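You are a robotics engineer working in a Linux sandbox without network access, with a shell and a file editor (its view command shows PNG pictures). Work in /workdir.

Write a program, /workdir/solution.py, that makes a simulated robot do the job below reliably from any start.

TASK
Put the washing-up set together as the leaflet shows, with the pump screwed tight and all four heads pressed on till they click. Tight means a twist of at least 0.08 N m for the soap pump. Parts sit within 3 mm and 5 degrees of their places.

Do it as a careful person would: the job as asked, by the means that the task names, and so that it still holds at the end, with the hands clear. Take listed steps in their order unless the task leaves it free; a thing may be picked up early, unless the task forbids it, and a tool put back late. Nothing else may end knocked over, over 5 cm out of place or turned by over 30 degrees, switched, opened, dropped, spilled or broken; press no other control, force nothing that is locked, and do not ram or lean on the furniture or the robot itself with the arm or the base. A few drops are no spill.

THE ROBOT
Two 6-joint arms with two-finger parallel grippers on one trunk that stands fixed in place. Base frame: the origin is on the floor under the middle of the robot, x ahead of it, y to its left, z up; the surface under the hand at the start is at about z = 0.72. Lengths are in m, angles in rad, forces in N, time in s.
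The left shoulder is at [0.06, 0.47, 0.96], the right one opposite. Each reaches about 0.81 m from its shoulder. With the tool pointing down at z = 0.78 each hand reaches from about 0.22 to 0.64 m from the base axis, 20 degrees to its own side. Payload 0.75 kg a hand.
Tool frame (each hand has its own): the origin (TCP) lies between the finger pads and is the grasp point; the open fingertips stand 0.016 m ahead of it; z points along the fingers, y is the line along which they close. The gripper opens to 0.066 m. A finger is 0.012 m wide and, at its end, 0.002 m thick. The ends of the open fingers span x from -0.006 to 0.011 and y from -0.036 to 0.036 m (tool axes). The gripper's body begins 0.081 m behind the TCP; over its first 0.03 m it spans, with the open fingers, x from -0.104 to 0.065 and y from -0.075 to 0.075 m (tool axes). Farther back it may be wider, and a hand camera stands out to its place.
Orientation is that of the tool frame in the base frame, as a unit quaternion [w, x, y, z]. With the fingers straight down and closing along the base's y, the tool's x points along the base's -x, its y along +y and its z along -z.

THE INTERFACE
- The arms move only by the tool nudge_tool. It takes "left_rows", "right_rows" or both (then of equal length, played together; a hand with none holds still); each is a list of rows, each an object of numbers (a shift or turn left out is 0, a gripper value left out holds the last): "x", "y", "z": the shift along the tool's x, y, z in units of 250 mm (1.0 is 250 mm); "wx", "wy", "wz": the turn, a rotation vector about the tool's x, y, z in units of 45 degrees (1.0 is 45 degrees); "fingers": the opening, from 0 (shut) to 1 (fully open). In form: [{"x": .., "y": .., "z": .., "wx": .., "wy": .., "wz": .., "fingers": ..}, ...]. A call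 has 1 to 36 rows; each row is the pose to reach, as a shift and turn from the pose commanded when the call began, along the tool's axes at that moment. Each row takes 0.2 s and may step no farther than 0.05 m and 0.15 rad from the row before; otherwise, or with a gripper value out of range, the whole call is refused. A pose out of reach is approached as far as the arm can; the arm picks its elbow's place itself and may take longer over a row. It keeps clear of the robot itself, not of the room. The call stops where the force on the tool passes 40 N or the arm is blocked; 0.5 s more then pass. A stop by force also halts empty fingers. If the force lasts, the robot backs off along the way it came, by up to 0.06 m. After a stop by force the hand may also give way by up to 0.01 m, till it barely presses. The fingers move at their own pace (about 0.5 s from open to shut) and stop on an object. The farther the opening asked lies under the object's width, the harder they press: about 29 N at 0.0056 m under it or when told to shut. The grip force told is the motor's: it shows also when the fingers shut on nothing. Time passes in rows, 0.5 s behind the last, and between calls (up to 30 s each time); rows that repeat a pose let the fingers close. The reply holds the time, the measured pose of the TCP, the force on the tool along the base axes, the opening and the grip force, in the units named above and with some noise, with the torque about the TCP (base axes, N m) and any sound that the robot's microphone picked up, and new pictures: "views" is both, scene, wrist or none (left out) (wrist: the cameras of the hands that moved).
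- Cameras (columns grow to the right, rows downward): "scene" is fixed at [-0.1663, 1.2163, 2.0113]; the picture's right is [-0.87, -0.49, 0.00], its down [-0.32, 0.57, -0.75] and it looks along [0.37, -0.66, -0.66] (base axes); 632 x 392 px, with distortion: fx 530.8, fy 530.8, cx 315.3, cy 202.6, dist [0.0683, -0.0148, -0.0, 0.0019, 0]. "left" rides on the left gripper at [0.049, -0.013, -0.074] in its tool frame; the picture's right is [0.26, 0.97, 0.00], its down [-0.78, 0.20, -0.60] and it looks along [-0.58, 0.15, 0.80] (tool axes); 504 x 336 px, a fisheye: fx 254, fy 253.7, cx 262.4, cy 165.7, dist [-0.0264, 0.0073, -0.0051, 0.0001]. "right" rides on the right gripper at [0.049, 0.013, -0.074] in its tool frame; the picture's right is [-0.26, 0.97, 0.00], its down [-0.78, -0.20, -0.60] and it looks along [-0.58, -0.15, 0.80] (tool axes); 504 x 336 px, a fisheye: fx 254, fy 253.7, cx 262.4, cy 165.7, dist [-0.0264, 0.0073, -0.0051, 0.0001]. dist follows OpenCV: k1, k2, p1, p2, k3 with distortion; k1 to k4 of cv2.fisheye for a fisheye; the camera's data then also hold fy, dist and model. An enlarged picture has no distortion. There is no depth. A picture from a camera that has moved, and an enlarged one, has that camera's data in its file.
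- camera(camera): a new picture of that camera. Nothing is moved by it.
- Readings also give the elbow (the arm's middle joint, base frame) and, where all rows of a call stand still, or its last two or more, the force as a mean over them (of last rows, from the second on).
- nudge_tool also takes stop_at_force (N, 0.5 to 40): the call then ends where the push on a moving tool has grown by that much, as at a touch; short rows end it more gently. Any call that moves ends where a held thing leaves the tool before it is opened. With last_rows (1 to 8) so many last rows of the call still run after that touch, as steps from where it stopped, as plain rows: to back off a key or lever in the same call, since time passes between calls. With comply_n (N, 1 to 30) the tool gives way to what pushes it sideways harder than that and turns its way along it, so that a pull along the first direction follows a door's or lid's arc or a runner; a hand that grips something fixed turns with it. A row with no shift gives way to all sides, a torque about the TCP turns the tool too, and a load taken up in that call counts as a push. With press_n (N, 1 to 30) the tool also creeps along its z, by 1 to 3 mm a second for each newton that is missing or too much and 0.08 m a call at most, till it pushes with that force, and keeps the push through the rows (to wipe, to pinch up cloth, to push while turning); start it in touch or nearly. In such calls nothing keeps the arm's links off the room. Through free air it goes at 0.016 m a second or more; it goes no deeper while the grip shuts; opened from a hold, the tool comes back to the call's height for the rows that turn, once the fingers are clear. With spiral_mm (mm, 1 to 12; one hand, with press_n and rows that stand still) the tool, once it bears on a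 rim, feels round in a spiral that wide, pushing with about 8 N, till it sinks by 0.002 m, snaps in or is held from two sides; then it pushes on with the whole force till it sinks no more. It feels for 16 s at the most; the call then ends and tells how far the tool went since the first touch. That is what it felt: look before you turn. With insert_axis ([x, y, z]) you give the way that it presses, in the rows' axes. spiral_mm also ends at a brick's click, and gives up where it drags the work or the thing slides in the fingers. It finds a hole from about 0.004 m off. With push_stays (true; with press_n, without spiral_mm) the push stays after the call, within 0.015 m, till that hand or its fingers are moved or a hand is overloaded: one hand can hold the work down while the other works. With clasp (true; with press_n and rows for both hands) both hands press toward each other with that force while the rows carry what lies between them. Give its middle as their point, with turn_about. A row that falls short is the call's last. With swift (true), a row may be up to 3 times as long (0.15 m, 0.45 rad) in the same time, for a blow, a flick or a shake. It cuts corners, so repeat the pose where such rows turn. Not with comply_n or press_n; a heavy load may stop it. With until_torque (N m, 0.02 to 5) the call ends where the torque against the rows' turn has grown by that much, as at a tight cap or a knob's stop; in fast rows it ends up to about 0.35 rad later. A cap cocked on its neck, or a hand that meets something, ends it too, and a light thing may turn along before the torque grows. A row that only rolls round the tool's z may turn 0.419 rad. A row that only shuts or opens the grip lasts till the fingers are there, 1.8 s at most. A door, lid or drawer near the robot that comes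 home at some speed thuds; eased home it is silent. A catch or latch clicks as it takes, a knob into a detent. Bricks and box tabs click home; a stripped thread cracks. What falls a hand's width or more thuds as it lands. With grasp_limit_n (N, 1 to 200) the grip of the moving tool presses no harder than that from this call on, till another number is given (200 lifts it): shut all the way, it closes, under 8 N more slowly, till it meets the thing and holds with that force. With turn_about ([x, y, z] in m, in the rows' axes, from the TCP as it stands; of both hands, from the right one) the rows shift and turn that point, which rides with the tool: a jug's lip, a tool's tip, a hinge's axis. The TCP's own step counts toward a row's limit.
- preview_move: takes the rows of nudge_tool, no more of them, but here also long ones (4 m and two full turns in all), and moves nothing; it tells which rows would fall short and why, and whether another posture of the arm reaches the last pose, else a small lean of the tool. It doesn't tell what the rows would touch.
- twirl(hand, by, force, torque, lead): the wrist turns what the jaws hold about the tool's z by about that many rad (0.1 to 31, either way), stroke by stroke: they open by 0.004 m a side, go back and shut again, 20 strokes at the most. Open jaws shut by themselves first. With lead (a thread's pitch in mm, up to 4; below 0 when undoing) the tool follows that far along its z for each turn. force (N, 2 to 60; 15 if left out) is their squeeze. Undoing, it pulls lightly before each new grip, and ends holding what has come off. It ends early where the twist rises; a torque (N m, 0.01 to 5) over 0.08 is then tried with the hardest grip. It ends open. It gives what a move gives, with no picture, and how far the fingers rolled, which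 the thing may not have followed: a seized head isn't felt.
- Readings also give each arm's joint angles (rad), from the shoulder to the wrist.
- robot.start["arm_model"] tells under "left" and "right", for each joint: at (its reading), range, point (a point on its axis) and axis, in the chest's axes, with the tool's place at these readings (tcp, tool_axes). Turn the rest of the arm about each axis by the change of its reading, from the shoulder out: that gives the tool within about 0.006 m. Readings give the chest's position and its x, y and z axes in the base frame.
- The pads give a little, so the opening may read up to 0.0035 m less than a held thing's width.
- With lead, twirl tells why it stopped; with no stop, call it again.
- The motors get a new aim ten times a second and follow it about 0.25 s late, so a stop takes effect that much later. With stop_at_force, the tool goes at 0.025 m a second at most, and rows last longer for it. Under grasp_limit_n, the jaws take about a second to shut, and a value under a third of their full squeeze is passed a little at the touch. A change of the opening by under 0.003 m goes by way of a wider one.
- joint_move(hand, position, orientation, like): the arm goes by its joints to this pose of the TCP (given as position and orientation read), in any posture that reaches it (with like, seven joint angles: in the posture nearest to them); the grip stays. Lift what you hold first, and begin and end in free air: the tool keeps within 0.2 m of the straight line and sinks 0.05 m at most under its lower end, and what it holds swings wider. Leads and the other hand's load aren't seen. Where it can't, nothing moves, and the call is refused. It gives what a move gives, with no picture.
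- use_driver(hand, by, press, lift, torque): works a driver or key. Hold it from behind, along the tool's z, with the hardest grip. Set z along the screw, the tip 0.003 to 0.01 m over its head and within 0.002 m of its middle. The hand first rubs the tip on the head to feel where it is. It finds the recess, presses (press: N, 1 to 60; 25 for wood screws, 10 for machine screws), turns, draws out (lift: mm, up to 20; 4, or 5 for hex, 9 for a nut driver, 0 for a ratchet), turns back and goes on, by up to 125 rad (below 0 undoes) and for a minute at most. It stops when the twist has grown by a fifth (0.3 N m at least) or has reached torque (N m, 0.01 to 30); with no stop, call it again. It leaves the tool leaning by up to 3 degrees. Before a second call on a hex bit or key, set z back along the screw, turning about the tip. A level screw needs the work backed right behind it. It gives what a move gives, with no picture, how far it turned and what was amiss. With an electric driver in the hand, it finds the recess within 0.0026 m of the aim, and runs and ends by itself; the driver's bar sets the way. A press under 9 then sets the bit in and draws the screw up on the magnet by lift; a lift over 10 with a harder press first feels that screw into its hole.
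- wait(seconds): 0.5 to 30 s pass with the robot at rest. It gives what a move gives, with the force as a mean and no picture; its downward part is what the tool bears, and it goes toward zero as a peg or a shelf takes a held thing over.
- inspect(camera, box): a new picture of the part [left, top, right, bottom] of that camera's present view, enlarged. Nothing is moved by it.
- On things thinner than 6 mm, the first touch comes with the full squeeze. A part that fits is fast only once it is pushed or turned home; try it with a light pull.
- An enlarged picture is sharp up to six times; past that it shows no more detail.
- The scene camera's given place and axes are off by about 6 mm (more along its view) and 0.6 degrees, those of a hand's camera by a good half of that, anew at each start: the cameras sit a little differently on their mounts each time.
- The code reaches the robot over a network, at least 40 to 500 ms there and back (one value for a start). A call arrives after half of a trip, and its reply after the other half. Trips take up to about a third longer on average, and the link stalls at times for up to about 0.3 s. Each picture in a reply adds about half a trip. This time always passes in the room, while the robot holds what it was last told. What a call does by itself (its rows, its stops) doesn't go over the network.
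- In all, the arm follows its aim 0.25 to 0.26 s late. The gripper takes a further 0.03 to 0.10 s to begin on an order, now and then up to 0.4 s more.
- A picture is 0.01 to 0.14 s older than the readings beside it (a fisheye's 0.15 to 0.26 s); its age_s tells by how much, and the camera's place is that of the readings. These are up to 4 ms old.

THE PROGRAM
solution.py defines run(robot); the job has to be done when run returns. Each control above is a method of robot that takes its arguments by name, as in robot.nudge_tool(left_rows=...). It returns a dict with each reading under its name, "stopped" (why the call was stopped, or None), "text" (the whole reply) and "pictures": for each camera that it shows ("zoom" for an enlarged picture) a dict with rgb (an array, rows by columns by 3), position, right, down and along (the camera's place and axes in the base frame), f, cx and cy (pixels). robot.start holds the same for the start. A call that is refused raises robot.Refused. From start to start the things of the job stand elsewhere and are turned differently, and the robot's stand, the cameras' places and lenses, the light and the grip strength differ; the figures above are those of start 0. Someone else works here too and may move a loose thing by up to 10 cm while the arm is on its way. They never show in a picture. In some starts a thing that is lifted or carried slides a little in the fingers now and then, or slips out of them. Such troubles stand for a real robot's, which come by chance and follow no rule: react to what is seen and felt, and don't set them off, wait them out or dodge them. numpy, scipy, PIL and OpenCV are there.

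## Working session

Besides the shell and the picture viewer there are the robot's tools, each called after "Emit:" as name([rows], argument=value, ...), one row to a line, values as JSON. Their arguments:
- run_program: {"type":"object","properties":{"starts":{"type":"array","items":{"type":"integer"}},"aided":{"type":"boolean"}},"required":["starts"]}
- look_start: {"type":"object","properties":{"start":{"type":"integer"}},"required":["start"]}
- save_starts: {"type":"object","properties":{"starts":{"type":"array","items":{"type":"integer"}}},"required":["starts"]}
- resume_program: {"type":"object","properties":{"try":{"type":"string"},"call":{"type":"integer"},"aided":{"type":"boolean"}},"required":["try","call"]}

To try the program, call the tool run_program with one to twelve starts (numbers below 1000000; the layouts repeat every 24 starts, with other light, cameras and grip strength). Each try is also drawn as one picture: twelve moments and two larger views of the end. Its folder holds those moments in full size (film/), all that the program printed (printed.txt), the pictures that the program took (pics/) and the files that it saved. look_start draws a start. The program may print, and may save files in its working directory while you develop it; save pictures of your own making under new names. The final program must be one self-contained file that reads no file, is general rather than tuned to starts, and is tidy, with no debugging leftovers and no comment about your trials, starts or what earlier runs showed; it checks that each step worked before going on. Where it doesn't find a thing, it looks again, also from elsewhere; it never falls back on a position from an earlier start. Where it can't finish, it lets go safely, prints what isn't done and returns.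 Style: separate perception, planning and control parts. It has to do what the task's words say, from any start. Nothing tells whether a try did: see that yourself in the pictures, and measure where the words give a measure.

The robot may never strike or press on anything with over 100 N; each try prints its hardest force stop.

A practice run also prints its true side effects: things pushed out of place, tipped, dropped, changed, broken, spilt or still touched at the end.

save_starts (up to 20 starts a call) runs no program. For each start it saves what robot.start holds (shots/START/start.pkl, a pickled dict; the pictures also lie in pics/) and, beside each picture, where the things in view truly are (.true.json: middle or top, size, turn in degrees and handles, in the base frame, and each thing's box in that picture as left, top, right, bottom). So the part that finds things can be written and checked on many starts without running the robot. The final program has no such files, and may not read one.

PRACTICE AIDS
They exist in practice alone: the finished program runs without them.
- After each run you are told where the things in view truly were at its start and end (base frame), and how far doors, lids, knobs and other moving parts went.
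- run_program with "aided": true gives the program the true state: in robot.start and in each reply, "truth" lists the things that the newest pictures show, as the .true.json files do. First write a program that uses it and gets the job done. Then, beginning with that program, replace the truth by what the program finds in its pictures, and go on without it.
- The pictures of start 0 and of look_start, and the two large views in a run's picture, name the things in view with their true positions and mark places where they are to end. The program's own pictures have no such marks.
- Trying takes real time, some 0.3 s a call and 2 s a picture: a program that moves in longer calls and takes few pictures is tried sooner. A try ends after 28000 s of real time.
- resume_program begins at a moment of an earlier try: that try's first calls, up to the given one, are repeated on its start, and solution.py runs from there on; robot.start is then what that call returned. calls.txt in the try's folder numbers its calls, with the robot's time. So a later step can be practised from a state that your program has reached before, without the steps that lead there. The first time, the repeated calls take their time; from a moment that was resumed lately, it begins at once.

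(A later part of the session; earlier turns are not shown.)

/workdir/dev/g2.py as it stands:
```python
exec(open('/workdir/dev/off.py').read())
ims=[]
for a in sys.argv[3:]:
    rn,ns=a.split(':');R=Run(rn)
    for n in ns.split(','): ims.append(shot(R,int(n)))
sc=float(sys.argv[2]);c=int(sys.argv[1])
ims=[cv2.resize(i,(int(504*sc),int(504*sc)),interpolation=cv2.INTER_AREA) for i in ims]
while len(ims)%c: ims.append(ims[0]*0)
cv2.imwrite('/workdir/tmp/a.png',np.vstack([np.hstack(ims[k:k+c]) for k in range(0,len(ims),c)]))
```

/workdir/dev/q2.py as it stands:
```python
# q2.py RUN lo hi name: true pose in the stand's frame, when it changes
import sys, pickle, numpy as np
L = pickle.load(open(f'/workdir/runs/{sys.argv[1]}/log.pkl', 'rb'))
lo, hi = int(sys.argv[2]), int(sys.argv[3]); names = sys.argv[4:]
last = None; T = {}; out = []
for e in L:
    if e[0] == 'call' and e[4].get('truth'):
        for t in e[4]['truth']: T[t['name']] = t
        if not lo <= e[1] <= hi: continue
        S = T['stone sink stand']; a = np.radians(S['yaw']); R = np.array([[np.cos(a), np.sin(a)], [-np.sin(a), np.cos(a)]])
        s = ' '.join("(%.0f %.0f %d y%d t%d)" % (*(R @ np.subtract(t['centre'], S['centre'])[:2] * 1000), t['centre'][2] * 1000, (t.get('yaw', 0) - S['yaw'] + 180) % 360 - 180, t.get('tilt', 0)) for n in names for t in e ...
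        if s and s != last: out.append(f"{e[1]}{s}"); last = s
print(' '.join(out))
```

```bash
cd /workdir && cat src/f_vision.py | sed -n 1,283p
```

```text
def camera_pose(picture):
    axes = np.array([picture["right"], picture["down"], picture["along"]]).T
    return pose(Rotation.from_matrix(axes).as_matrix(), picture["position"])


def blur(image, sigma):
    return cv2.GaussianBlur(image, (0, 0), sigma)


def sample(image, pixels, shrunk=1):
    """The values at an array of pixel places, in an image shrunk so many times; zero outside it."""
    flat = ((pixels.reshape(-1, pixels.shape[-2], 2) + 0.5) / shrunk - 0.5).astype(np.float32)
    values = cv2.remap(image, np.clip(flat, -2, 9999), None, cv2.INTER_LINEAR)
    return values.reshape(pixels.shape[:-1] + image.shape[2:])


def shrink(image, times):
    return image if times == 1 else cv2.resize(image, None, fx=1 / times, fy=1 / times, interpolation=cv2.INTER_AREA)


class View:
    """One enlarged picture, free of distortion, and where it was taken from."""

    CONTRAST = 0.025
    OPPONENTS = np.array([[1 / 3, 1 / 3, 1 / 3], [1.2, -1.2, 0], [0.5, 0.5, -1]], np.float32)
    HUES = np.array([[0.58, 0.23, -0.81], [0.81, -1.39, 0.58], [1 / 3, 1 / 3, 1 / 3]], np.float32)

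    def __init__(self, picture, at, hands, side=None, joints=None):
        self.rgb, self.focal = np.asarray(picture["rgb"]), picture["f"]
        self.centre = np.array([picture["cx"], picture["cy"]])
        self.size = np.array(self.rgb.shape[1::-1])
        self.pose, self.hands, self.side, self.joints = at, hands, side, joints
        self._maps = {}

    @property
    def eye(self):
        return self.pose[:3, 3]

    def project(self, points):
        """Pixel places and depths of points in the base frame."""
        local = (points - self.eye) @ self.pose[:3, :3]
        depth = np.maximum(local[..., 2:], 1e-4)
        return local[..., :2] / depth * self.focal + self.centre, depth

    def pixels_on_table(self, length):
        """About how long a length on the table looks."""
        return length * self.focal * max(-self.pose[2, 2], 0.5) / max(self.eye[2] - TABLE, 0.1)

    def frames(self, points):
        pixels = self.project(points)[0]
        return np.all((pixels > 3) & (pixels < self.size - 4), axis=-1)

    def shows(self, points, blockers):
        """Which points lie in the picture with neither a hand nor a blocker before them."""
        seen = self.frames(points)
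        seen[seen] = in_sight(self.eye, points[seen], self.hands + blockers)
        return seen

    @cached_property
    def edges(self):
        """Colour gradients in double-angle form, and their energy, relative to the brightness."""
        image = blur(self.rgb.astype(np.float32), 0.9)
        light = blur(image.mean(axis=2), 6) + 0.25 * image.mean() + 1
        channels = cv2.transform(image, self.OPPONENTS)
        gx, gy = (cv2.Sobel(channels, -1, *order, scale=1 / 8) for order in ((1, 0), (0, 1)))
        xx, yy, xy = (np.einsum("ijk,ijk->ij", a, b) / light ** 2 for a, b in ((gx, gx), (gy, gy), (gx, gy)))
        return np.dstack([xx - yy, 2 * xy, xx + yy]).astype(np.float32)

    def edges_at(self, pixels, width):
        """Edge directions smeared over so many pixels; a lone edge peaks near one."""
        shrunk = width / 1.5
        if width not in self._maps:
            directions = shrink(self.edges[..., :2] / (self.edges[..., 2:] + self.CONTRAST ** 2), shrunk)
            self._maps[width] = blur(directions, 1.5) * np.float32(np.hypot(1, shrunk))
        return sample(self._maps[width], pixels, shrunk)

    @cached_property
    def looks(self):
        """Warmth, tint, brightness against the surroundings and roughness, at a third of the size."""
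        logs = np.log(shrink(self.rgb.astype(np.float32), 3) + 4)
        warmth, tint, light = cv2.split(cv2.transform(logs, self.HUES))
        xx, xy, energy = cv2.split(blur(shrink(self.edges, 3), 1))
        scale = self.pixels_on_table(1 * MM)
        roughness = np.log(max(scale, 1) * np.maximum(energy - np.hypot(xx, xy), 1e-8)) / 2
        return np.dstack([warmth, tint, light - blur(light, 14 * scale), roughness])

    def _density(self, colour):
        mean, deviation = np.array(LOOKS[colour], np.float32)
        return (1 + np.sum(((self.looks - mean) / deviation) ** 2, axis=2) / 8) ** -6 / deviation.prod()

    def likeness(self, colour):
        """For each pixel the chance that it shows this colour rather than the table or a board."""
        if colour not in self._maps:
            ground = sum(weight * self._density(wood) for wood, weight in GROUND.items() if wood != colour) + 15
            self._maps[colour] = 1 - ground / (ground + self._density(colour))
        return self._maps[colour]

    def uncovered(self, shapes):
        """A map that is one where none of the shapes shows, at a third of the size."""
        mask = np.ones(self.looks.shape[:2], np.float32)
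        for shape, at in shapes:
            pixels, depth = self.project(apply(at, shape.corners))
            pixels = pixels[depth[:, 0] > 10 * MM]
            if len(pixels) > 2:
                cv2.fillConvexPoly(mask, cv2.convexHull((pixels / 3).astype(np.int32)), 0)
        return cv2.erode(mask, np.ones((3, 3)))

    def free_memory(self):
        self._maps.clear()
        vars(self).pop("edges", None)


def in_sight(eye, points, blockers):
    """Which points are hidden neither by the robot's own base nor by a blocker."""
    rays = points - eye
    seen = (eye[0] > BASE_FRONT) | ((BASE_FRONT - eye[0]) * rays[:, 2] > (BASE_TOP - eye[2]) * rays[:, 0])
    for shape, at in blockers:
        back = inverse(at)
        seen[seen] = ~shape.hides(apply(back, eye), apply(back, points[seen]))
    return seen


def colour_agreement(sights, shape, at, shifts=np.zeros((1, 3))):
    """How well the views show a shape's colours at a pose, after each of the shifts."""
    points, normals, colours = (values[::3] for values in shape.spots)
    points, normals = apply(at, points), normals @ at[:3, :3].T
    found = {}
    for view, blockers in sights:
        seen = np.sum(normals * unit(view.eye - points), axis=1) > 0.3
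        seen[seen] = view.shows(points[seen], [(shape, at)] + blockers)
        for colour in set(colours[seen]):
            pixels = view.project(points[seen & (colours == colour)] + shifts[:, None])[0]
            found.setdefault(colour, []).append(sample(view.likeness(colour), pixels, 3))
    found = [np.hstack(values) for values in found.values()]
    weights = np.sqrt([values.shape[1] for values in found])
    logs = sum((w * np.log(values.mean(axis=1) + 0.02) for w, values in zip(weights, found)), np.full(len(shifts), -2.0))
    return np.exp(logs / (weights.sum() + 0.5))


def doubled(normals):
    return np.stack([normals[:, 0] ** 2 - normals[:, 1] ** 2, 2 * normals[:, 0] * normals[:, 1]], axis=1)


class Outline:
    """The edges of a shape that one view shows when the shape is at about a given pose."""

    def __init__(self, view, shape, at, blockers, most=2000):
        self.view = view
        index = shape.edges_facing(apply(inverse(at), view.eye))
        index = index[shape.edge_sharp[index]]
        stride = 1 + len(index) // most
        index = index[::stride]
        self.index = index[view.shows(apply(at, shape.edge_points[index]), [(shape, at)] + blockers)]
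        self.points, self.steps = shape.edge_points[self.index], shape.edge_steps[self.index] * stride
        self.put(at)

    def put(self, at):
        """Project the edges at this pose, and work out how their pixels move with it."""
        view, points = self.view, apply(at, self.points)
        self.pixels, depth = view.project(points)
        along = view.project(points + self.steps @ at[:3, :3].T)[0] - self.pixels
        self.lengths, self.normals = norm(along, axis=1), unit(along)[:, ::-1] * [1, -1]
        slide = (view.focal * view.pose[:3, :2].T
                 - (self.pixels - view.centre)[..., None] * view.pose[:3, 2]) / depth[..., None]
        self.flow = np.concatenate([slide, np.cross((points - at[:3, 3])[:, None], slide)], axis=2)
        self.scale = view.focal / np.median(depth) if len(depth) else 1.0

    def score(self, twists, width, count=120):
        """How well the smeared edges of the picture agree after each of many small twists."""
        share = (np.arange(count) + 0.5) / count * self.lengths.sum()
        some = np.searchsorted(np.cumsum(self.lengths), share)
        pixels = self.pixels[some] + (twists @ self.flow[some].reshape(-1, 6).T).reshape(len(twists), -1, 2)
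        found = self.view.edges_at(pixels, width)
        return np.clip(np.einsum("ijk,jk->ij", found, doubled(self.normals[some])), -0.2, 1).mean(axis=1)

    def match(self, reach):
        """For each edge point the way along its normal to an edge of the picture, and a weight."""
        reach = int(max(reach, 0.8 * MM * self.scale))
        offsets = np.arange(-reach - 1, reach + 2.0)
        found = sample(self.view.edges, self.pixels[:, None] + self.normals[:, None] * offsets[:, None])
        strength = np.sqrt(np.maximum(np.einsum("ijk,ik->ij", found[..., :2], doubled(self.normals)), 0))
        before, here, after = strength[:, :-2], strength[:, 1:-1], strength[:, 2:]
        peak = (here > before) & (here >= after)
        way = offsets[1:-1] + np.where(peak, (before - after) / np.minimum(2 * (before - 2 * here + after), -1e-9), 0)
        weight = peak * here ** 2 / (here ** 2 + View.CONTRAST ** 2) * np.exp(-2 * (way / reach) ** 2)
        best = np.arange(len(way)), weight.argmax(axis=1)
        return way[best], weight[best]


@dataclass
class Fit:
    pose: np.ndarray
    quality: float = 0.0                # the share of the expected edges that the pictures show
    twist: np.ndarray = None            # from the guess to where the pictures alone put it
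    information: np.ndarray = None
    surprise: float = 0.0               # squared distance from the guess, in deviations
    length: float = 0.0                 # of the expected edges, in all the views


class Matcher:
    """Fits a shape to one or more views, starting from a guess with a covariance."""

    INDEPENDENT = 14        # an outline counts as no more than this many measurements

    def __init__(self, views, shape, guess, covariance, blockers=()):
        self.views, self.shape, self.blockers = views, shape, list(blockers)
        self.guess, self.covariance = guess, covariance + spread(0.02, 0.01)
        self.stiffness = np.linalg.inv(self.covariance)
        self.random = np.random.default_rng(0)

    def outlines(self, at):
        found = (Outline(view, self.shape, at, self.blockers) for view in self.views)
        return [outline for outline in found if outline.lengths.sum() > 25]

    def fit(self):
        outlines = self.outlines(self.guess)
        if not outlines:
            return Fit(self.guess)
        fits = [self.refine(moved(self.guess, twist)) for twist in self._search(outlines)]
        return max(fits, key=lambda fit: fit.quality - 0.003 * fit.surprise)

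    def _draw(self, covariance, count):
        return self.random.standard_normal((count, 6)) @ np.linalg.cholesky(covariance).T

    def _search(self, outlines):
        """A few distinct promising twists, from a swarm that narrows as the edges sharpen."""
        flow = np.concatenate([outline.flow for outline in outlines]).reshape(-1, 6)
        metric = flow.T @ flow / len(flow)
        unsure = np.sqrt(np.trace(metric @ self.covariance))
        swarm = np.vstack([np.zeros(6), self._draw(2 * self.covariance, 800)])
        for width in [w for w in (12, 6, 6, 3) if w < unsure / 1.5] + [3, 1.5, 1.5]:
            score = np.mean([outline.score(swarm, width) for outline in outlines], axis=0)
            score -= 0.003 * np.sum(swarm @ self.stiffness * swarm, axis=1)
            leaders = self._distinct(swarm[np.argsort(-score)[:200]], metric, width, 12)
            step = np.linalg.inv(3 * self.stiffness + metric / (0.6 * width) ** 2)
            swarm = np.repeat(leaders, 50, axis=0)
            swarm = np.vstack([leaders, swarm + self._draw(step, len(swarm))])
        return self._distinct(np.vstack([leaders[:1], np.zeros(6), leaders]), metric, 3, 3)

    @staticmethod
    def _distinct(twists, metric, apart, count):
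        chosen = []
        while len(twists) and len(chosen) < count:
            chosen.append(twists[0])
            away = twists - twists[0]
            twists = twists[np.sum(away @ metric * away, axis=1) > apart ** 2]
        return np.array(chosen)

    def refine(self, at):
        for reaches in ((7, 5, 5), (4, 3, 3)):
            outlines = self.outlines(at)
            if not outlines:
                return Fit(self.guess)
            for reach in reaches:
                information, pull, quality = self._equations(outlines, at, reach)
                away = twist_between(self.guess, at)
                at = moved(at, np.linalg.solve(information + self.stiffness, pull - self.stiffness @ away))
        twist = away + np.linalg.solve(information + 1e-4 * self.stiffness, pull)
        away = twist_between(self.guess, at)
        return Fit(at, quality, twist, self._tempered(information, at), away @ self.stiffness @ away,
                   sum(outline.lengths.sum() / outline.scale for outline in outlines))

    def _equations(self, outlines, at, reach):
        information, pull, found, expected = np.zeros((6, 6)), np.zeros(6), 0.0, 0.0
        for outline in outlines:
            outline.put(at)
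            way, weight = outline.match(reach)
            weight, length = weight * outline.lengths, outline.lengths.sum()
            found, expected = found + weight.sum(), expected + length
            variance = 0.4 ** 2 + (0.15 * MM * outline.scale) ** 2
            weight *= min(1 / 20, self.INDEPENDENT / length) / variance
            rows = np.einsum("ij,ijk->ik", outline.normals, outline.flow)
            information += rows.T @ (rows * weight[:, None])
            pull += rows.T @ (weight * way)
        return information, pull, found / expected

    def _tempered(self, information, at):
        """Apparent size tells little about distance, as the model's size is a little off."""
        sight = apply(at, self.shape.middle) - self.views[0].eye
        along = np.r_[sight * 0.3 * MM / self.shape.radius, np.zeros(3)]
        return np.linalg.solve(np.eye(6) + information @ np.outer(along, along), information)
```

```bash
cd /workdir && ls; ls dev; cat n.sh; cat dev/x6.py; ls runs 2>/dev/null | tail -12; ./n.sh 033_start13 860 895 "view" 200 | cut -c1-200 | head -70
```

```text
build.sh
dev
n.sh
pics
rep.py
runs
shots
show.py
solution.py
src
start0
tmp
c1.py
c2.py
c3.py
d0.py
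d1.py
d2.py
d3.py
d4.py
d5.py
d6.py
d7.py
e1.py
e2.py
e3.py
e4.py
e5.py
e6.py
f1.py
f2.py
fake.py
fakex.py
fitdim.py
g1.py
g2.py
g3.py
g4.py
g5.py
g6.py
g7.py
g8.py
harness.py
hooks.py
k1.py
lib0.py
m1.py
m2.py
m3.py
m4.py
m5.py
m6.py
m7.py
m8.py
m9.py
n1.py
n2.py
off.py
p1.py
p2.py
q1.py
q2.py
q3.py
q4.py
r1.py
r2.py
s1.py
sc.py
tm.py
x0.py
x1.py
x2.py
x3.py
x4.py
x5.py
x6.py
x7.py
x8.py
#!/bin/bash
# n.sh RUN lo hi [grep -v pattern]
awk -v lo=$2 -v hi=$3 '{n=substr($1,2)+0; if ($1 ~ /^\[/ && n>=lo && n<=hi) print}' /workdir/runs/$1/notes.txt | grep -v "${4:-^$}" | sed 's/ sd \[.*//; s/  */ /g; s/\[ /[/g; s/ \]/]/g' | cut -c1-${5:-170}
hook(Job, 'finish', before=lambda s: save_state(s, 'end'))
032_start5
032_start6
032_start8
032_start9
033_start10
033_start11
033_start12
033_start13
033_start14
033_start15
033_start16
033_start18
[860] line r miss [-1.99 0.09 -0.73] [-0.2 0. 0.2] z 1064.21 F [-14.8, -5.9, -3.7]
[862] see l teal head q 0.9 sur 1.63 d [0.43 0.35 -1.12 -0.02 0.52 0.01]
[864] see l teal head q 0.9 sur 0.78 d [0.06 -0.14 0.02 -0.46 -0.23 -0.02]
[866] see r teal handle q 0.91 sur 0.29 d [0.22 -0.23 -0.06 0.29 0.16 0.33]
[866] see r teal head q 0.92 sur 18.8 d [1.59 -2.73 -4.73 -0.62 -0.05 -0.05]
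[868] see r teal handle q 0.88 sur 0.2 d [0.35 -0.13 0.09 -0.07 -0.09 0.08]
[868] see r teal head q 0.81 sur 2.23 d [-0.23 0.32 -0.57 0.09 0.03 -0.02]
[869] line l miss [0.49 -1.66 6.94] [-0.4 -0. 0.2] z 921.97 F [3.7, -8.7, 2.3]
[869] lower to 16.0 h 9.06 lat [0.54 -2.08 0.]
[870] line l miss [0.38 0.41 -1.1] [0. -0.2 0.1] z 928.01 F [-1.8, 2.7, 0.6]
[871] line l miss [0.55 -0.07 0.49] [0.1 -0.2 -0.1] z 924.53 F [5.8, -12.2, 1.4]
[872] line l miss [-0.53 -0.75 -0.91] [-0.1 0.3 0.1] z 922.44 F [-0.2, 0.2, -0.2]
[873] line l miss [0.28 0.19 -2.94] [0.2 -0. -0.2] z 921.97 F [-2.8, 7.6, -0.1]
[874] line l miss [0.37 0.08 -4.89] [0.2 0. 0.3] z 921.86 F [1.2, -2.3, 4.1]
[874] CAUGHT to 7.0 h 8.95 lat [0.35 0.24 0.]
[875] line l miss [-0.67 0.77 -4.17] [-0.3 0.1 -0.] z 936.03 F [3.4, -8.4, 0.5]
[876] see l teal head q 0.7 sur 4.64 d [-0.19 0.53 0.83 1.12 0.43 0.03]
[877] see r teal handle q 0.83 sur 29.05 d [0.53 -0.18 10.57 -3.61 2.11 1.]
[877] see r teal head q 0.83 sur 6.76 d [0.45 -0.31 -0.89 0.32 0.24 0.04]
[877] lower to 16.0 h 13.5 lat [4.49 9.02 -0.77]
[878] line l miss [-1.67 -1.61 -1.61] [0.1 0. -0.3] z 937.68 F [7.3, -14.5, -0.3]
[879] line l miss [-0.9 -1.37 -0.03] [0.3 0.1 -0.1] z 937.58 F [-3.3, 6.7, 0.2]
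[880] line l miss [0.67 0.02 -2.75] [0.3 -0.1 -0.1] z 940.16 F [-5.4, 11.9, 0.0]
[881] line l miss [0.68 0.27 -0.93] [0.2 -0.1 -0.1] z 938.07 F [-5.3, 11.4, 0.8]
[882] line l miss [-0.6 0.59 -0.49] [0.2 0.3 0.1] z 935.53 F [-0.1, -0.7, 2.6]
[883] line l miss [-0.03 -0.36 -0.08] [-0. 0. 0.2] z 932.61 F [1.6, -1.1, 3.0]
[884] line l miss [0.79 -0.44 0.88] [-0.3 -0.4 0.1] z 928.76 F [-0.2, 0.7, 3.1]
[884] lower to 7.0 h 6.66 lat [1.17 -0.79 0.01]
[885] line l miss [-0.27 0.31 0.28] [-0.2 0.1 -0.4] z 925.49 F [1.7, -2.4, 2.9]
[886] line l miss [-0.43 0.55 -0.61] [-0. 0.3 0.1] z 923.09 F [0.9, -2.4, 5.2]
[886] lower to 0.0 h 0.95 lat [-0.67 0.59 -0.02]
[891] TROUBLE the teal head does not click
[892] line l miss [1.7 -0.93 1.29] [0.2 0. -0.1] z 935.24 F [1.2, -2.6, 0.5]
[893] line l miss [-1.37 0.09 1.38] [-0. -0. 0.1] z 952.42 F [0.6, -1.2, -0.1]
```

```bash
cd /workdir && python dev/q2.py 033_start13 860 892 "teal" 2>&1 | cut -c1-160 | head -30; python dev/g2.py 3 0.6 033_start13:866,868,877
```

```text
860(-65 44 796 y-134 t0) (-131 -25 1008 y-15 t74) 861(-65 44 796 y-134 t0) (-132 -25 1006 y-15 t74) 863(-65 44 796 y-134 t0) (-68 42 903 y-13 t2) 864(-65 44 796
```

View /workdir/tmp/a.png

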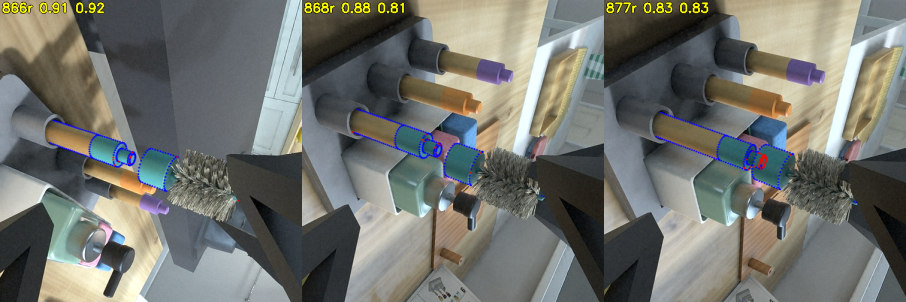

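```bash
cd /workdir && python dev/q2.py 033_start13 866 892 "teal" 2>&1 | sed 's/) \([0-9]\)/)\n\1/g' | head -30; python dev/g2.py 1 1.6 033_start13:877
```

```text
866(-65 44 796 y-134 t0) (-68 42 900 y-13 t2)
867(-65 44 796 y-134 t0) (-68 42 899 y-13 t2)
869(-64 45 796 y-136 t1) (-64 44 884 y-13 t2)
870(-65 44 796 y-136 t0) (-67 45 890 y-13 t2)
871(-65 44 796 y-136 t0) (-66 44 886 y-13 t2)
872(-65 44 796 y-136 t1) (-65 43 884 y-13 t2)
873(-65 44 795 y-136 t0) (-66 44 884 y-13 t2)
875(-66 44 809 y-136 t0) (-67 44 898 y-13 t2)
876(-66 44 810 y-136 t0) (-67 44 899 y-13 t2)
877(-66 44 811 y-136 t0) (-67 44 899 y-13 t2)
878(-66 45 796 y-136 t0) (-55 34 900 y-13 t4)
879(-66 45 796 y-136 t0) (-54 35 900 y-13 t4)
880(-66 45 796 y-136 t0) (-56 36 902 y-13 t4)
881(-66 45 796 y-136 t0) (-56 36 900 y-13 t4)
882(-66 45 796 y-136 t0) (-56 35 898 y-13 t4)
883(-66 45 796 y-136 t0) (-56 36 895 y-13 t4)
884(-66 45 796 y-136 t0) (-56 37 891 y-13 t4)
885(-66 45 796 y-136 t0) (-57 37 887 y-13 t4)
886(-66 45 795 y-136 t0) (-57 36 885 y-13 t4)
887(-66 45 795 y-137 t1) (-58 36 885 y-13 t4)
890(-66 45 795 y-137 t1) (-57 36 884 y-13 t6)
891(-67 46 795 y-137 t2) (-56 34 884 y-14 t10)
892(-65 45 796 y-137 t0) (-56 35 899 y-14 t11)
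```

View /workdir/tmp/a.png

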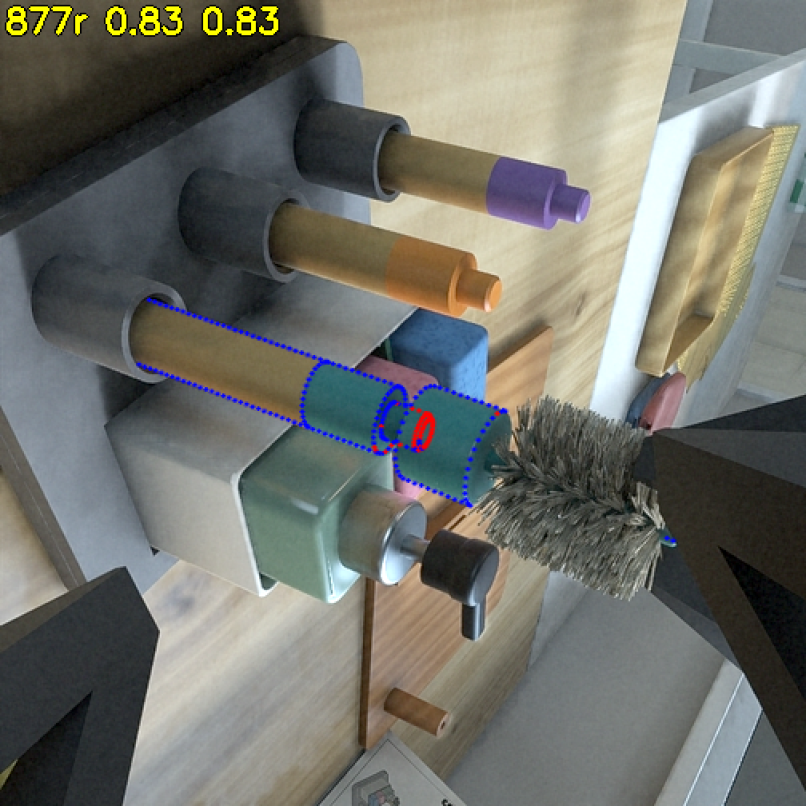

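```bash
cd /workdir && grep -n "symmetries\|reversible\|nearest_like" src/*.py && cat src/j_grasps.py
```

```text
src/c_parts.py:107:    reversible: bool = False        # it looks the same upside down
src/c_parts.py:111:    def symmetries(self):
src/c_parts.py:113:        return pose(np.concatenate([turns, turns @ rot_x(np.pi)]) if self.reversible else turns,
src/c_parts.py:141:    def nearest_like(self, goal, at):
src/c_parts.py:145:        return max(goal @ self.symmetries, key=lambda like: np.sum(like[:3, :3] * at[:3, :3]))
src/c_parts.py:158:                ((0, 0), (90, 90), (90, 0)), pinches, clarity=0.6, reversible=True)
src/g_world.py:102:        goal = seat.part.nearest_like(self.seated_pose(seat), at)
src/g_world.py:113:            local = local @ seat.part.symmetries[-1]
src/j_grasps.py:105:        self.goals = (np.reshape(goals, (-1, 1, 4, 4)) @ part.symmetries).reshape(-1, 4, 4)
src/j_grasps.py:106:        self.goal_costs = np.repeat(goal_costs, len(part.symmetries))
src/j_grasps.py:134:        symmetries = self.part.symmetries if self.part.fold else self.part.symmetries[::3]
src/j_grasps.py:142:            for symmetry in symmetries:
src/j_grasps.py:170:        poses = self.world.pose(self.part) @ self.part.symmetries
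src/n_fitting.py:14:        return Track(side, part.nearest_like(goal, self.world.pose(part)) @ hold, goal[:3, 2], apply(inverse(hold), UP * end))


@dataclass
class Grasp:
    hold: np.ndarray        # the tool's pose in the part's frame
    width: float
    back: float             # how far the tool has to back off to be clear of the part
    cost: float
    firm: bool
    sink: float = 0.0
    spare: float = 14 * MM  # by how much the fingers open wider than the part

    @property
    def opening(self):
        return min(self.width + self.spare, FULL_OPENING)

    @property
    def parting(self):
        return min(self.width + 8 * MM, FULL_OPENING)

    def at(self, hold):
        return replace(self, hold=hold)


@lru_cache(None)
def grasps_of(part):
    grasps = []
    for pinch in part.pinches:
        between = pose(rot_z(pinch.turn * DEG), np.array([pinch.x, pinch.y, pinch.height]) * MM)
        for angle, roll in itertools.product(range(pinch.angles[0], pinch.angles[1] + 1, 10), (0, np.pi)):
            hold = between @ pose(rot_y(np.pi + angle * DEG) @ rot_z(roll)) @ shift(*-PINCH_POINT)
            points = apply(inverse(hold), part.spots[0])
            near = (np.abs(points[:, 0]) < 20 * MM) & (np.abs(points[:, 1]) < 40 * MM)
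            grasps.append(Grasp(hold, pinch.width * MM, 38 * MM - points[near, 2].min(), pinch.cost, pinch.firm,
                                pinch.sink * MM))
    return grasps


@lru_cache(None)
def makeshift_grasps_of(part):
    """Shallow and slanting pinches, for getting a part out of an awkward or far spot."""
    grasps = []
    for grasp, slant in itertools.product(grasps_of(part), (0, -12, 12, -28, 28)):
        hold = grasp.hold @ shift(*PINCH_POINT) @ pose(rot_x(slant * DEG)) @ shift(*-PINCH_POINT - 2 * MM * UP)
        x, y, z = apply(inverse(hold), part.spots[0]).T
        passed = np.abs(y[(np.abs(x - PINCH_POINT[0]) < 6 * MM) & (np.abs(y) < 45 * MM) & (z < 16 * MM)])
        spare = max(2 * passed.max(initial=0) - grasp.width, 0) + 8 * MM
        if grasp.width + spare < FULL_OPENING + 8 * MM:
            grasps.append(replace(grasp, hold=hold, cost=grasp.cost + 1 + abs(slant) / 15, firm=False, spare=spare))
    return grasps


def posture_cost(side, joints):
    """Stretched elbows, straight wrists and joints near their ends work badly."""
    ease, q = ARMS[side].ease(joints), np.moveaxis(joints, -1, 0)
    shortfalls = (1.1 - q[2]) / 0.55, (0.6 - q[4]) / 0.4, (0.25 - ease) / 0.3
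    cost = sum(np.maximum(s, 0) ** 2 for s in shortfalls) + 0.05 * q[3] ** 2 + 0.03 * q[5] ** 2
    return np.where(ease > 0.04, cost, np.inf)


@lru_cache(None)
def hand_cloud(side, millimetres):
    shapes = ARMS[side].hand_shapes(np.eye(4), millimetres * MM)
    return [apply(at, shape.scatter(500)[0]) for shape, at in shapes]


def hands_clear(giver, given, taken):
    """Whether both hands can be on the part, and can come and go along their own axes."""
    relative = inverse(given.hold) @ taken.hold
    if relative[2, 2] > 0.1 or norm(apply(relative, PINCH_POINT) - PINCH_POINT) < 15 * MM:
        return False
    own = hand_cloud(giver, round(given.width / MM)) + hand_cloud(giver, round(given.opening / MM))
    tree = cKDTree(np.vstack(own))
    return all(np.isinf(tree.query(apply(relative @ shift(z=-back), points), distance_upper_bound=room)[0]).all()
               for opening, back in ((taken.width, 0), (taken.opening, 0), (taken.opening, 15 * MM))
               for points, room in zip(hand_cloud(OTHER[giver], round(opening / MM)), (7 * MM, 7 * MM, 30 * MM)))


MEETING_POSES = pose(Rotation.random(900, random_state=0).as_matrix(),
                     np.tile([(0.38, 0, 1.02), (0.36, 0.1, 1.02), (0.36, -0.1, 1.02)], (300, 1)))


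@dataclass
class Step:
    """A planned move of one hand, with the cost of it and of all that follows."""
    cost: float = np.inf
    side: str = None
    grasp: Grasp = None
    at: np.ndarray = None   # the part's pose


def cheapest(steps):
    return min([Step(), *steps], key=lambda step: step.cost)


class GraspPlanner:
    """Finds how to bring a part to one of its goal poses: in one hand, or passed to the other."""

    PASSING = 1.3
    LIFT = 40 * MM

    def __init__(self, world, part, goals, rise, exact=True, grasps=grasps_of, goal_costs=(0,)):
        self.world, self.part, self.rise, self.exact, self.grasps = world, part, rise, exact, grasps(part)
        self.relief = (SpoutRelief if PUMP_HEAD in world.riders(part) else Relief)(world, [part])
        self.goals = (np.reshape(goals, (-1, 1, 4, 4)) @ part.symmetries).reshape(-1, 4, 4)
        self.goal_costs = np.repeat(goal_costs, len(part.symmetries))

    def _best(self, side, grasp, poses, rise, opening, tilt_cost=0.8, extra=0.0):
        """The best of a part's poses for having it in this grasp there, coming from above or going up."""
        tools, extra = poses @ grasp.hold, np.broadcast_to(extra, len(poses))
        cost = extra + posture_cost(side, ARMS[side].solve(tools)) + np.where(tools[:, 2, 2] > 0.05, np.inf, 0)
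        some = np.argsort(cost)[:min(14, np.isfinite(cost).sum())]
        if not len(some):
            return Step()
        tools = tools[some]
        ways = np.stack([tools, tools @ shift(z=-grasp.back / 2), tools @ shift(z=-grasp.back), shift(z=rise) @ tools])
        room = Bulk(side, opening).room(self.relief, ways[:3]).min(axis=0)
        cost = (extra[some] + np.array([1, 0.01, 0.2, 0.3]) @ posture_cost(side, self.world.joints_for(side, ways))
                + np.where(room > 1 * MM, 2.5 * np.exp(-room / (3.5 * MM)), np.inf) + tilt_cost * (1 + tools[:, 2, 2]))
        return Step(cost.min(), side, grasp, poses[some[cost.argmin()]])

    def placing(self, side, grasp):
        if self.exact and not grasp.firm:
            return Step()
        return self._best(side, grasp, self.goals, self.rise, grasp.parting, 2.5 if self.exact else 0.8, self.goal_costs)

    @cached_property
    def placings(self):
        return {side: [self.placing(side, grasp) for grasp in self.grasps] for side in ARMS}

    def passing(self, giver, given, worst=np.inf):
        """How and where the other hand best takes the part over."""
        taker, best = OTHER[giver], Step(worst)
        symmetries = self.part.symmetries if self.part.fold else self.part.symmetries[::3]
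        tools = MEETING_POSES
        own = 0.5 * posture_cost(giver, ARMS[giver].solve(tools))
        tools, own = tools[own < 0.4], own[own < 0.4]
        for placing in sorted(self.placings[taker], key=lambda step: step.cost + (step.grasp.cost if step.grasp else 0)):
            onward = self.PASSING + placing.cost + (placing.grasp.cost if placing.grasp else 0)
            if not onward + 0.2 < best.cost:
                break
            for symmetry in symmetries:
                taken = placing.grasp.at(symmetry @ placing.grasp.hold)
                if hands_clear(giver, given, taken):
                    best = cheapest([best, self._meeting(giver, given, taken, tools, own + onward)])
        return best if best.side else Step()

    def _meeting(self, giver, given, taken, tools, cost):
        taker, poses = OTHER[giver], tools @ inverse(given.hold)
        others = poses @ taken.hold
        cost = cost + 0.3 * (1 + given.hold[:3, 2] @ taken.hold[:3, 2]) + sum(
            0.25 * posture_cost(side, ARMS[side].solve(at @ shift(z=-back)))
            for side, at, back in ((taker, others, 0), (taker, others, taken.back + 0.03), (giver, tools, given.back + 0.03)))
        for k in np.argsort(cost)[:8]:
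            if all(Bulk(side, FULL_OPENING).room(self.relief, at) > 25 * MM
                   and ARMS[side].ease(self.world.joints_for(side, at)) > 0.1
                   for side, at in ((giver, tools[k]), (taker, others[k]))) \
                    and room_between_arms(self.world, giver, tools[k], others[k], -11) > 0:
                return Step(cost[k], taker, taken, poses[k])
        return Step()

    def drawing(self, goal):
        """How best to take hold of the part for drawing it over the table to the goal."""
        picks = (self._best(side, grasp, self.goals, 0, grasp.opening) for side in ARMS for grasp in self.grasps)
        return cheapest(replace(pick, cost=pick.cost + self._best(pick.side, pick.grasp, goal[None], 0, pick.grasp.opening).cost)
                        for pick in picks if pick.side)

    def picking(self, lift=LIFT, may_pass=True):
        """How best to take the part from where it lies."""
        poses = self.world.pose(self.part) @ self.part.symmetries
        picks = [(self._best(side, grasp, poses, lift, grasp.opening), placing)
                 for side in ARMS for grasp, placing in zip(self.grasps, self.placings[side])]
        picks = sorted(((pick.cost + pick.grasp.cost, pick, placing) for pick, placing in picks if pick.cost < np.inf),
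                       key=lambda item: item[0])
        best = cheapest(Step(cost + placing.cost, pick.side, pick.grasp, pick.at) for cost, pick, placing in picks)
        for cost, pick, _ in picks[:24] if may_pass else ():
            passing = self.passing(pick.side, pick.grasp, best.cost - cost)
            best = cheapest([best, Step(cost + passing.cost, pick.side, pick.grasp, pick.at)])
        return best


def footprint_distance(at, part, points):
    """How far points lie beside the rectangle under an upright part."""
    beyond = np.abs(apply(inverse(at), points)[..., :2]) - part.shape.corners.max(axis=0)[:2]
    return norm(np.maximum(beyond, 0), axis=-1)


def stand_way(world, goal):
    """The stand's poses on a straight slide to a place."""
    at = world.pose(STAND)
    return [shift(*share * (goal - at[:2, 3])) @ at for share in np.linspace(0, 1, 8)]


def in_stands_way(world, goal, things, margin):
    way = stand_way(world, goal)
    found = []
    for part in things:
        if part in world.known:
            points = apply(world.pose(part), part.shape.edge_points[::5])
            distances = [footprint_distance(at, STAND, points).min() for at in way]
            if min(distances) < min(margin, distances[0] - 1 * MM) or distances[0] == 0 and part in LOOSE:
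                found.append(part)
    return found


def stand_cost(world, place):
    """How awkward the work would be with the stand at a place."""
    at = pose(world.pose(STAND)[:3, :3], (*place, TABLE))
    holder, sockets = (apply(at, np.array(points) * MM)[:, :2] for points in (
        [(-39, -27, 0), (28, -27, 0)], [(-65, 45, 0), (65, 45, 0)]))
    limits = (("left", holder, 0.535), ("right", holder, 0.6), ("left", sockets, 0.63), ("right", sockets, 0.59))
    return sum((max(norm(points - ARMS[side].shoulder[:2], axis=1).max() - most, 0) / 0.03) ** 2
               for side, points, most in limits)


def plan_stand(world):
    """Where to slide the stand so that both arms reach all its seats, and what that saves."""
    here = world.pose(STAND)[:2, 3]
    near_edge = here[0] - apply(world.pose(STAND), STAND.shape.corners)[:, 0].min()
    places = np.mgrid[BASE_FRONT + near_edge + 0.04:0.5:0.015, -0.12:0.12:0.015].reshape(2, -1).T
    costs = np.array([stand_cost(world, place) + 1.3 + 3 * norm(place - here) for place in places])
    best = stand_cost(world, here), here
    for k in np.argsort(costs):
        if costs[k] < best[0] and not in_stands_way(world, places[k], (BEECH, WALNUT), 12 * MM):
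            cost = costs[k] + 0.7 * len(in_stands_way(world, places[k], LOOSE, 28 * MM))
            best = min(best, (cost, places[k]), key=lambda item: item[0])
    return best[1]


def free_places(world, part, keep_clear):
    """Resting poses on open, level spots away from the given poses of the stand, and how awkward each is to take up."""
    relief, middle = Relief(world, [part]), part.shape.middle
    grid = pose(place=np.mgrid[0.27:0.62:0.025, -0.55:0.56:0.025, 0:1].reshape(3, -1).T)
    places, costs = [], []
    for rest in part.rests:
        yaws = np.arange(0, 360 / (1 if rest[0] % 180 else part.fold or 12), 30) * DEG
        poses = (grid[:, None] @ [part.resting(rest, yaw, UP) for yaw in yaws]).reshape(-1, 4, 4)
        points = spread_points(poses, middle + 1.2 * (part.spots[0][::7] - middle))
        floor = world.floor(points)
        poses[:, 2, 3] += floor[:, 0] - TABLE
        room = relief.room(points * [1, 1, 0] + UP * (TABLE + BOARD_THICKNESS + 10 * MM), beside_only=True).min(axis=1)
        good = (room >= 12 * MM) & (np.ptp(floor, axis=1) == 0) & world.on_table(points, 0.03).all(axis=1)
        for at in keep_clear:
            good &= footprint_distance(at, STAND, points).min(axis=1) > 0.05
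        for arm in ARMS.values():
            distance = norm((points.mean(axis=1) - arm.shoulder)[:, :2], axis=1)
            cost = ((distance - 0.44) / 0.13) ** 4 + 0.3 * np.abs(poses[:, 1, 3]) + 25 * (Relief.RADII[-1] - room)
            some = [k for k in np.argsort(cost) if good[k]][:max(3 * len(yaws), 10)]
            places.append(poses[some])
            costs.append(cost[some] + 1.5 * (rest != part.rests[0]))
    return np.concatenate(places), np.concatenate(costs)
```

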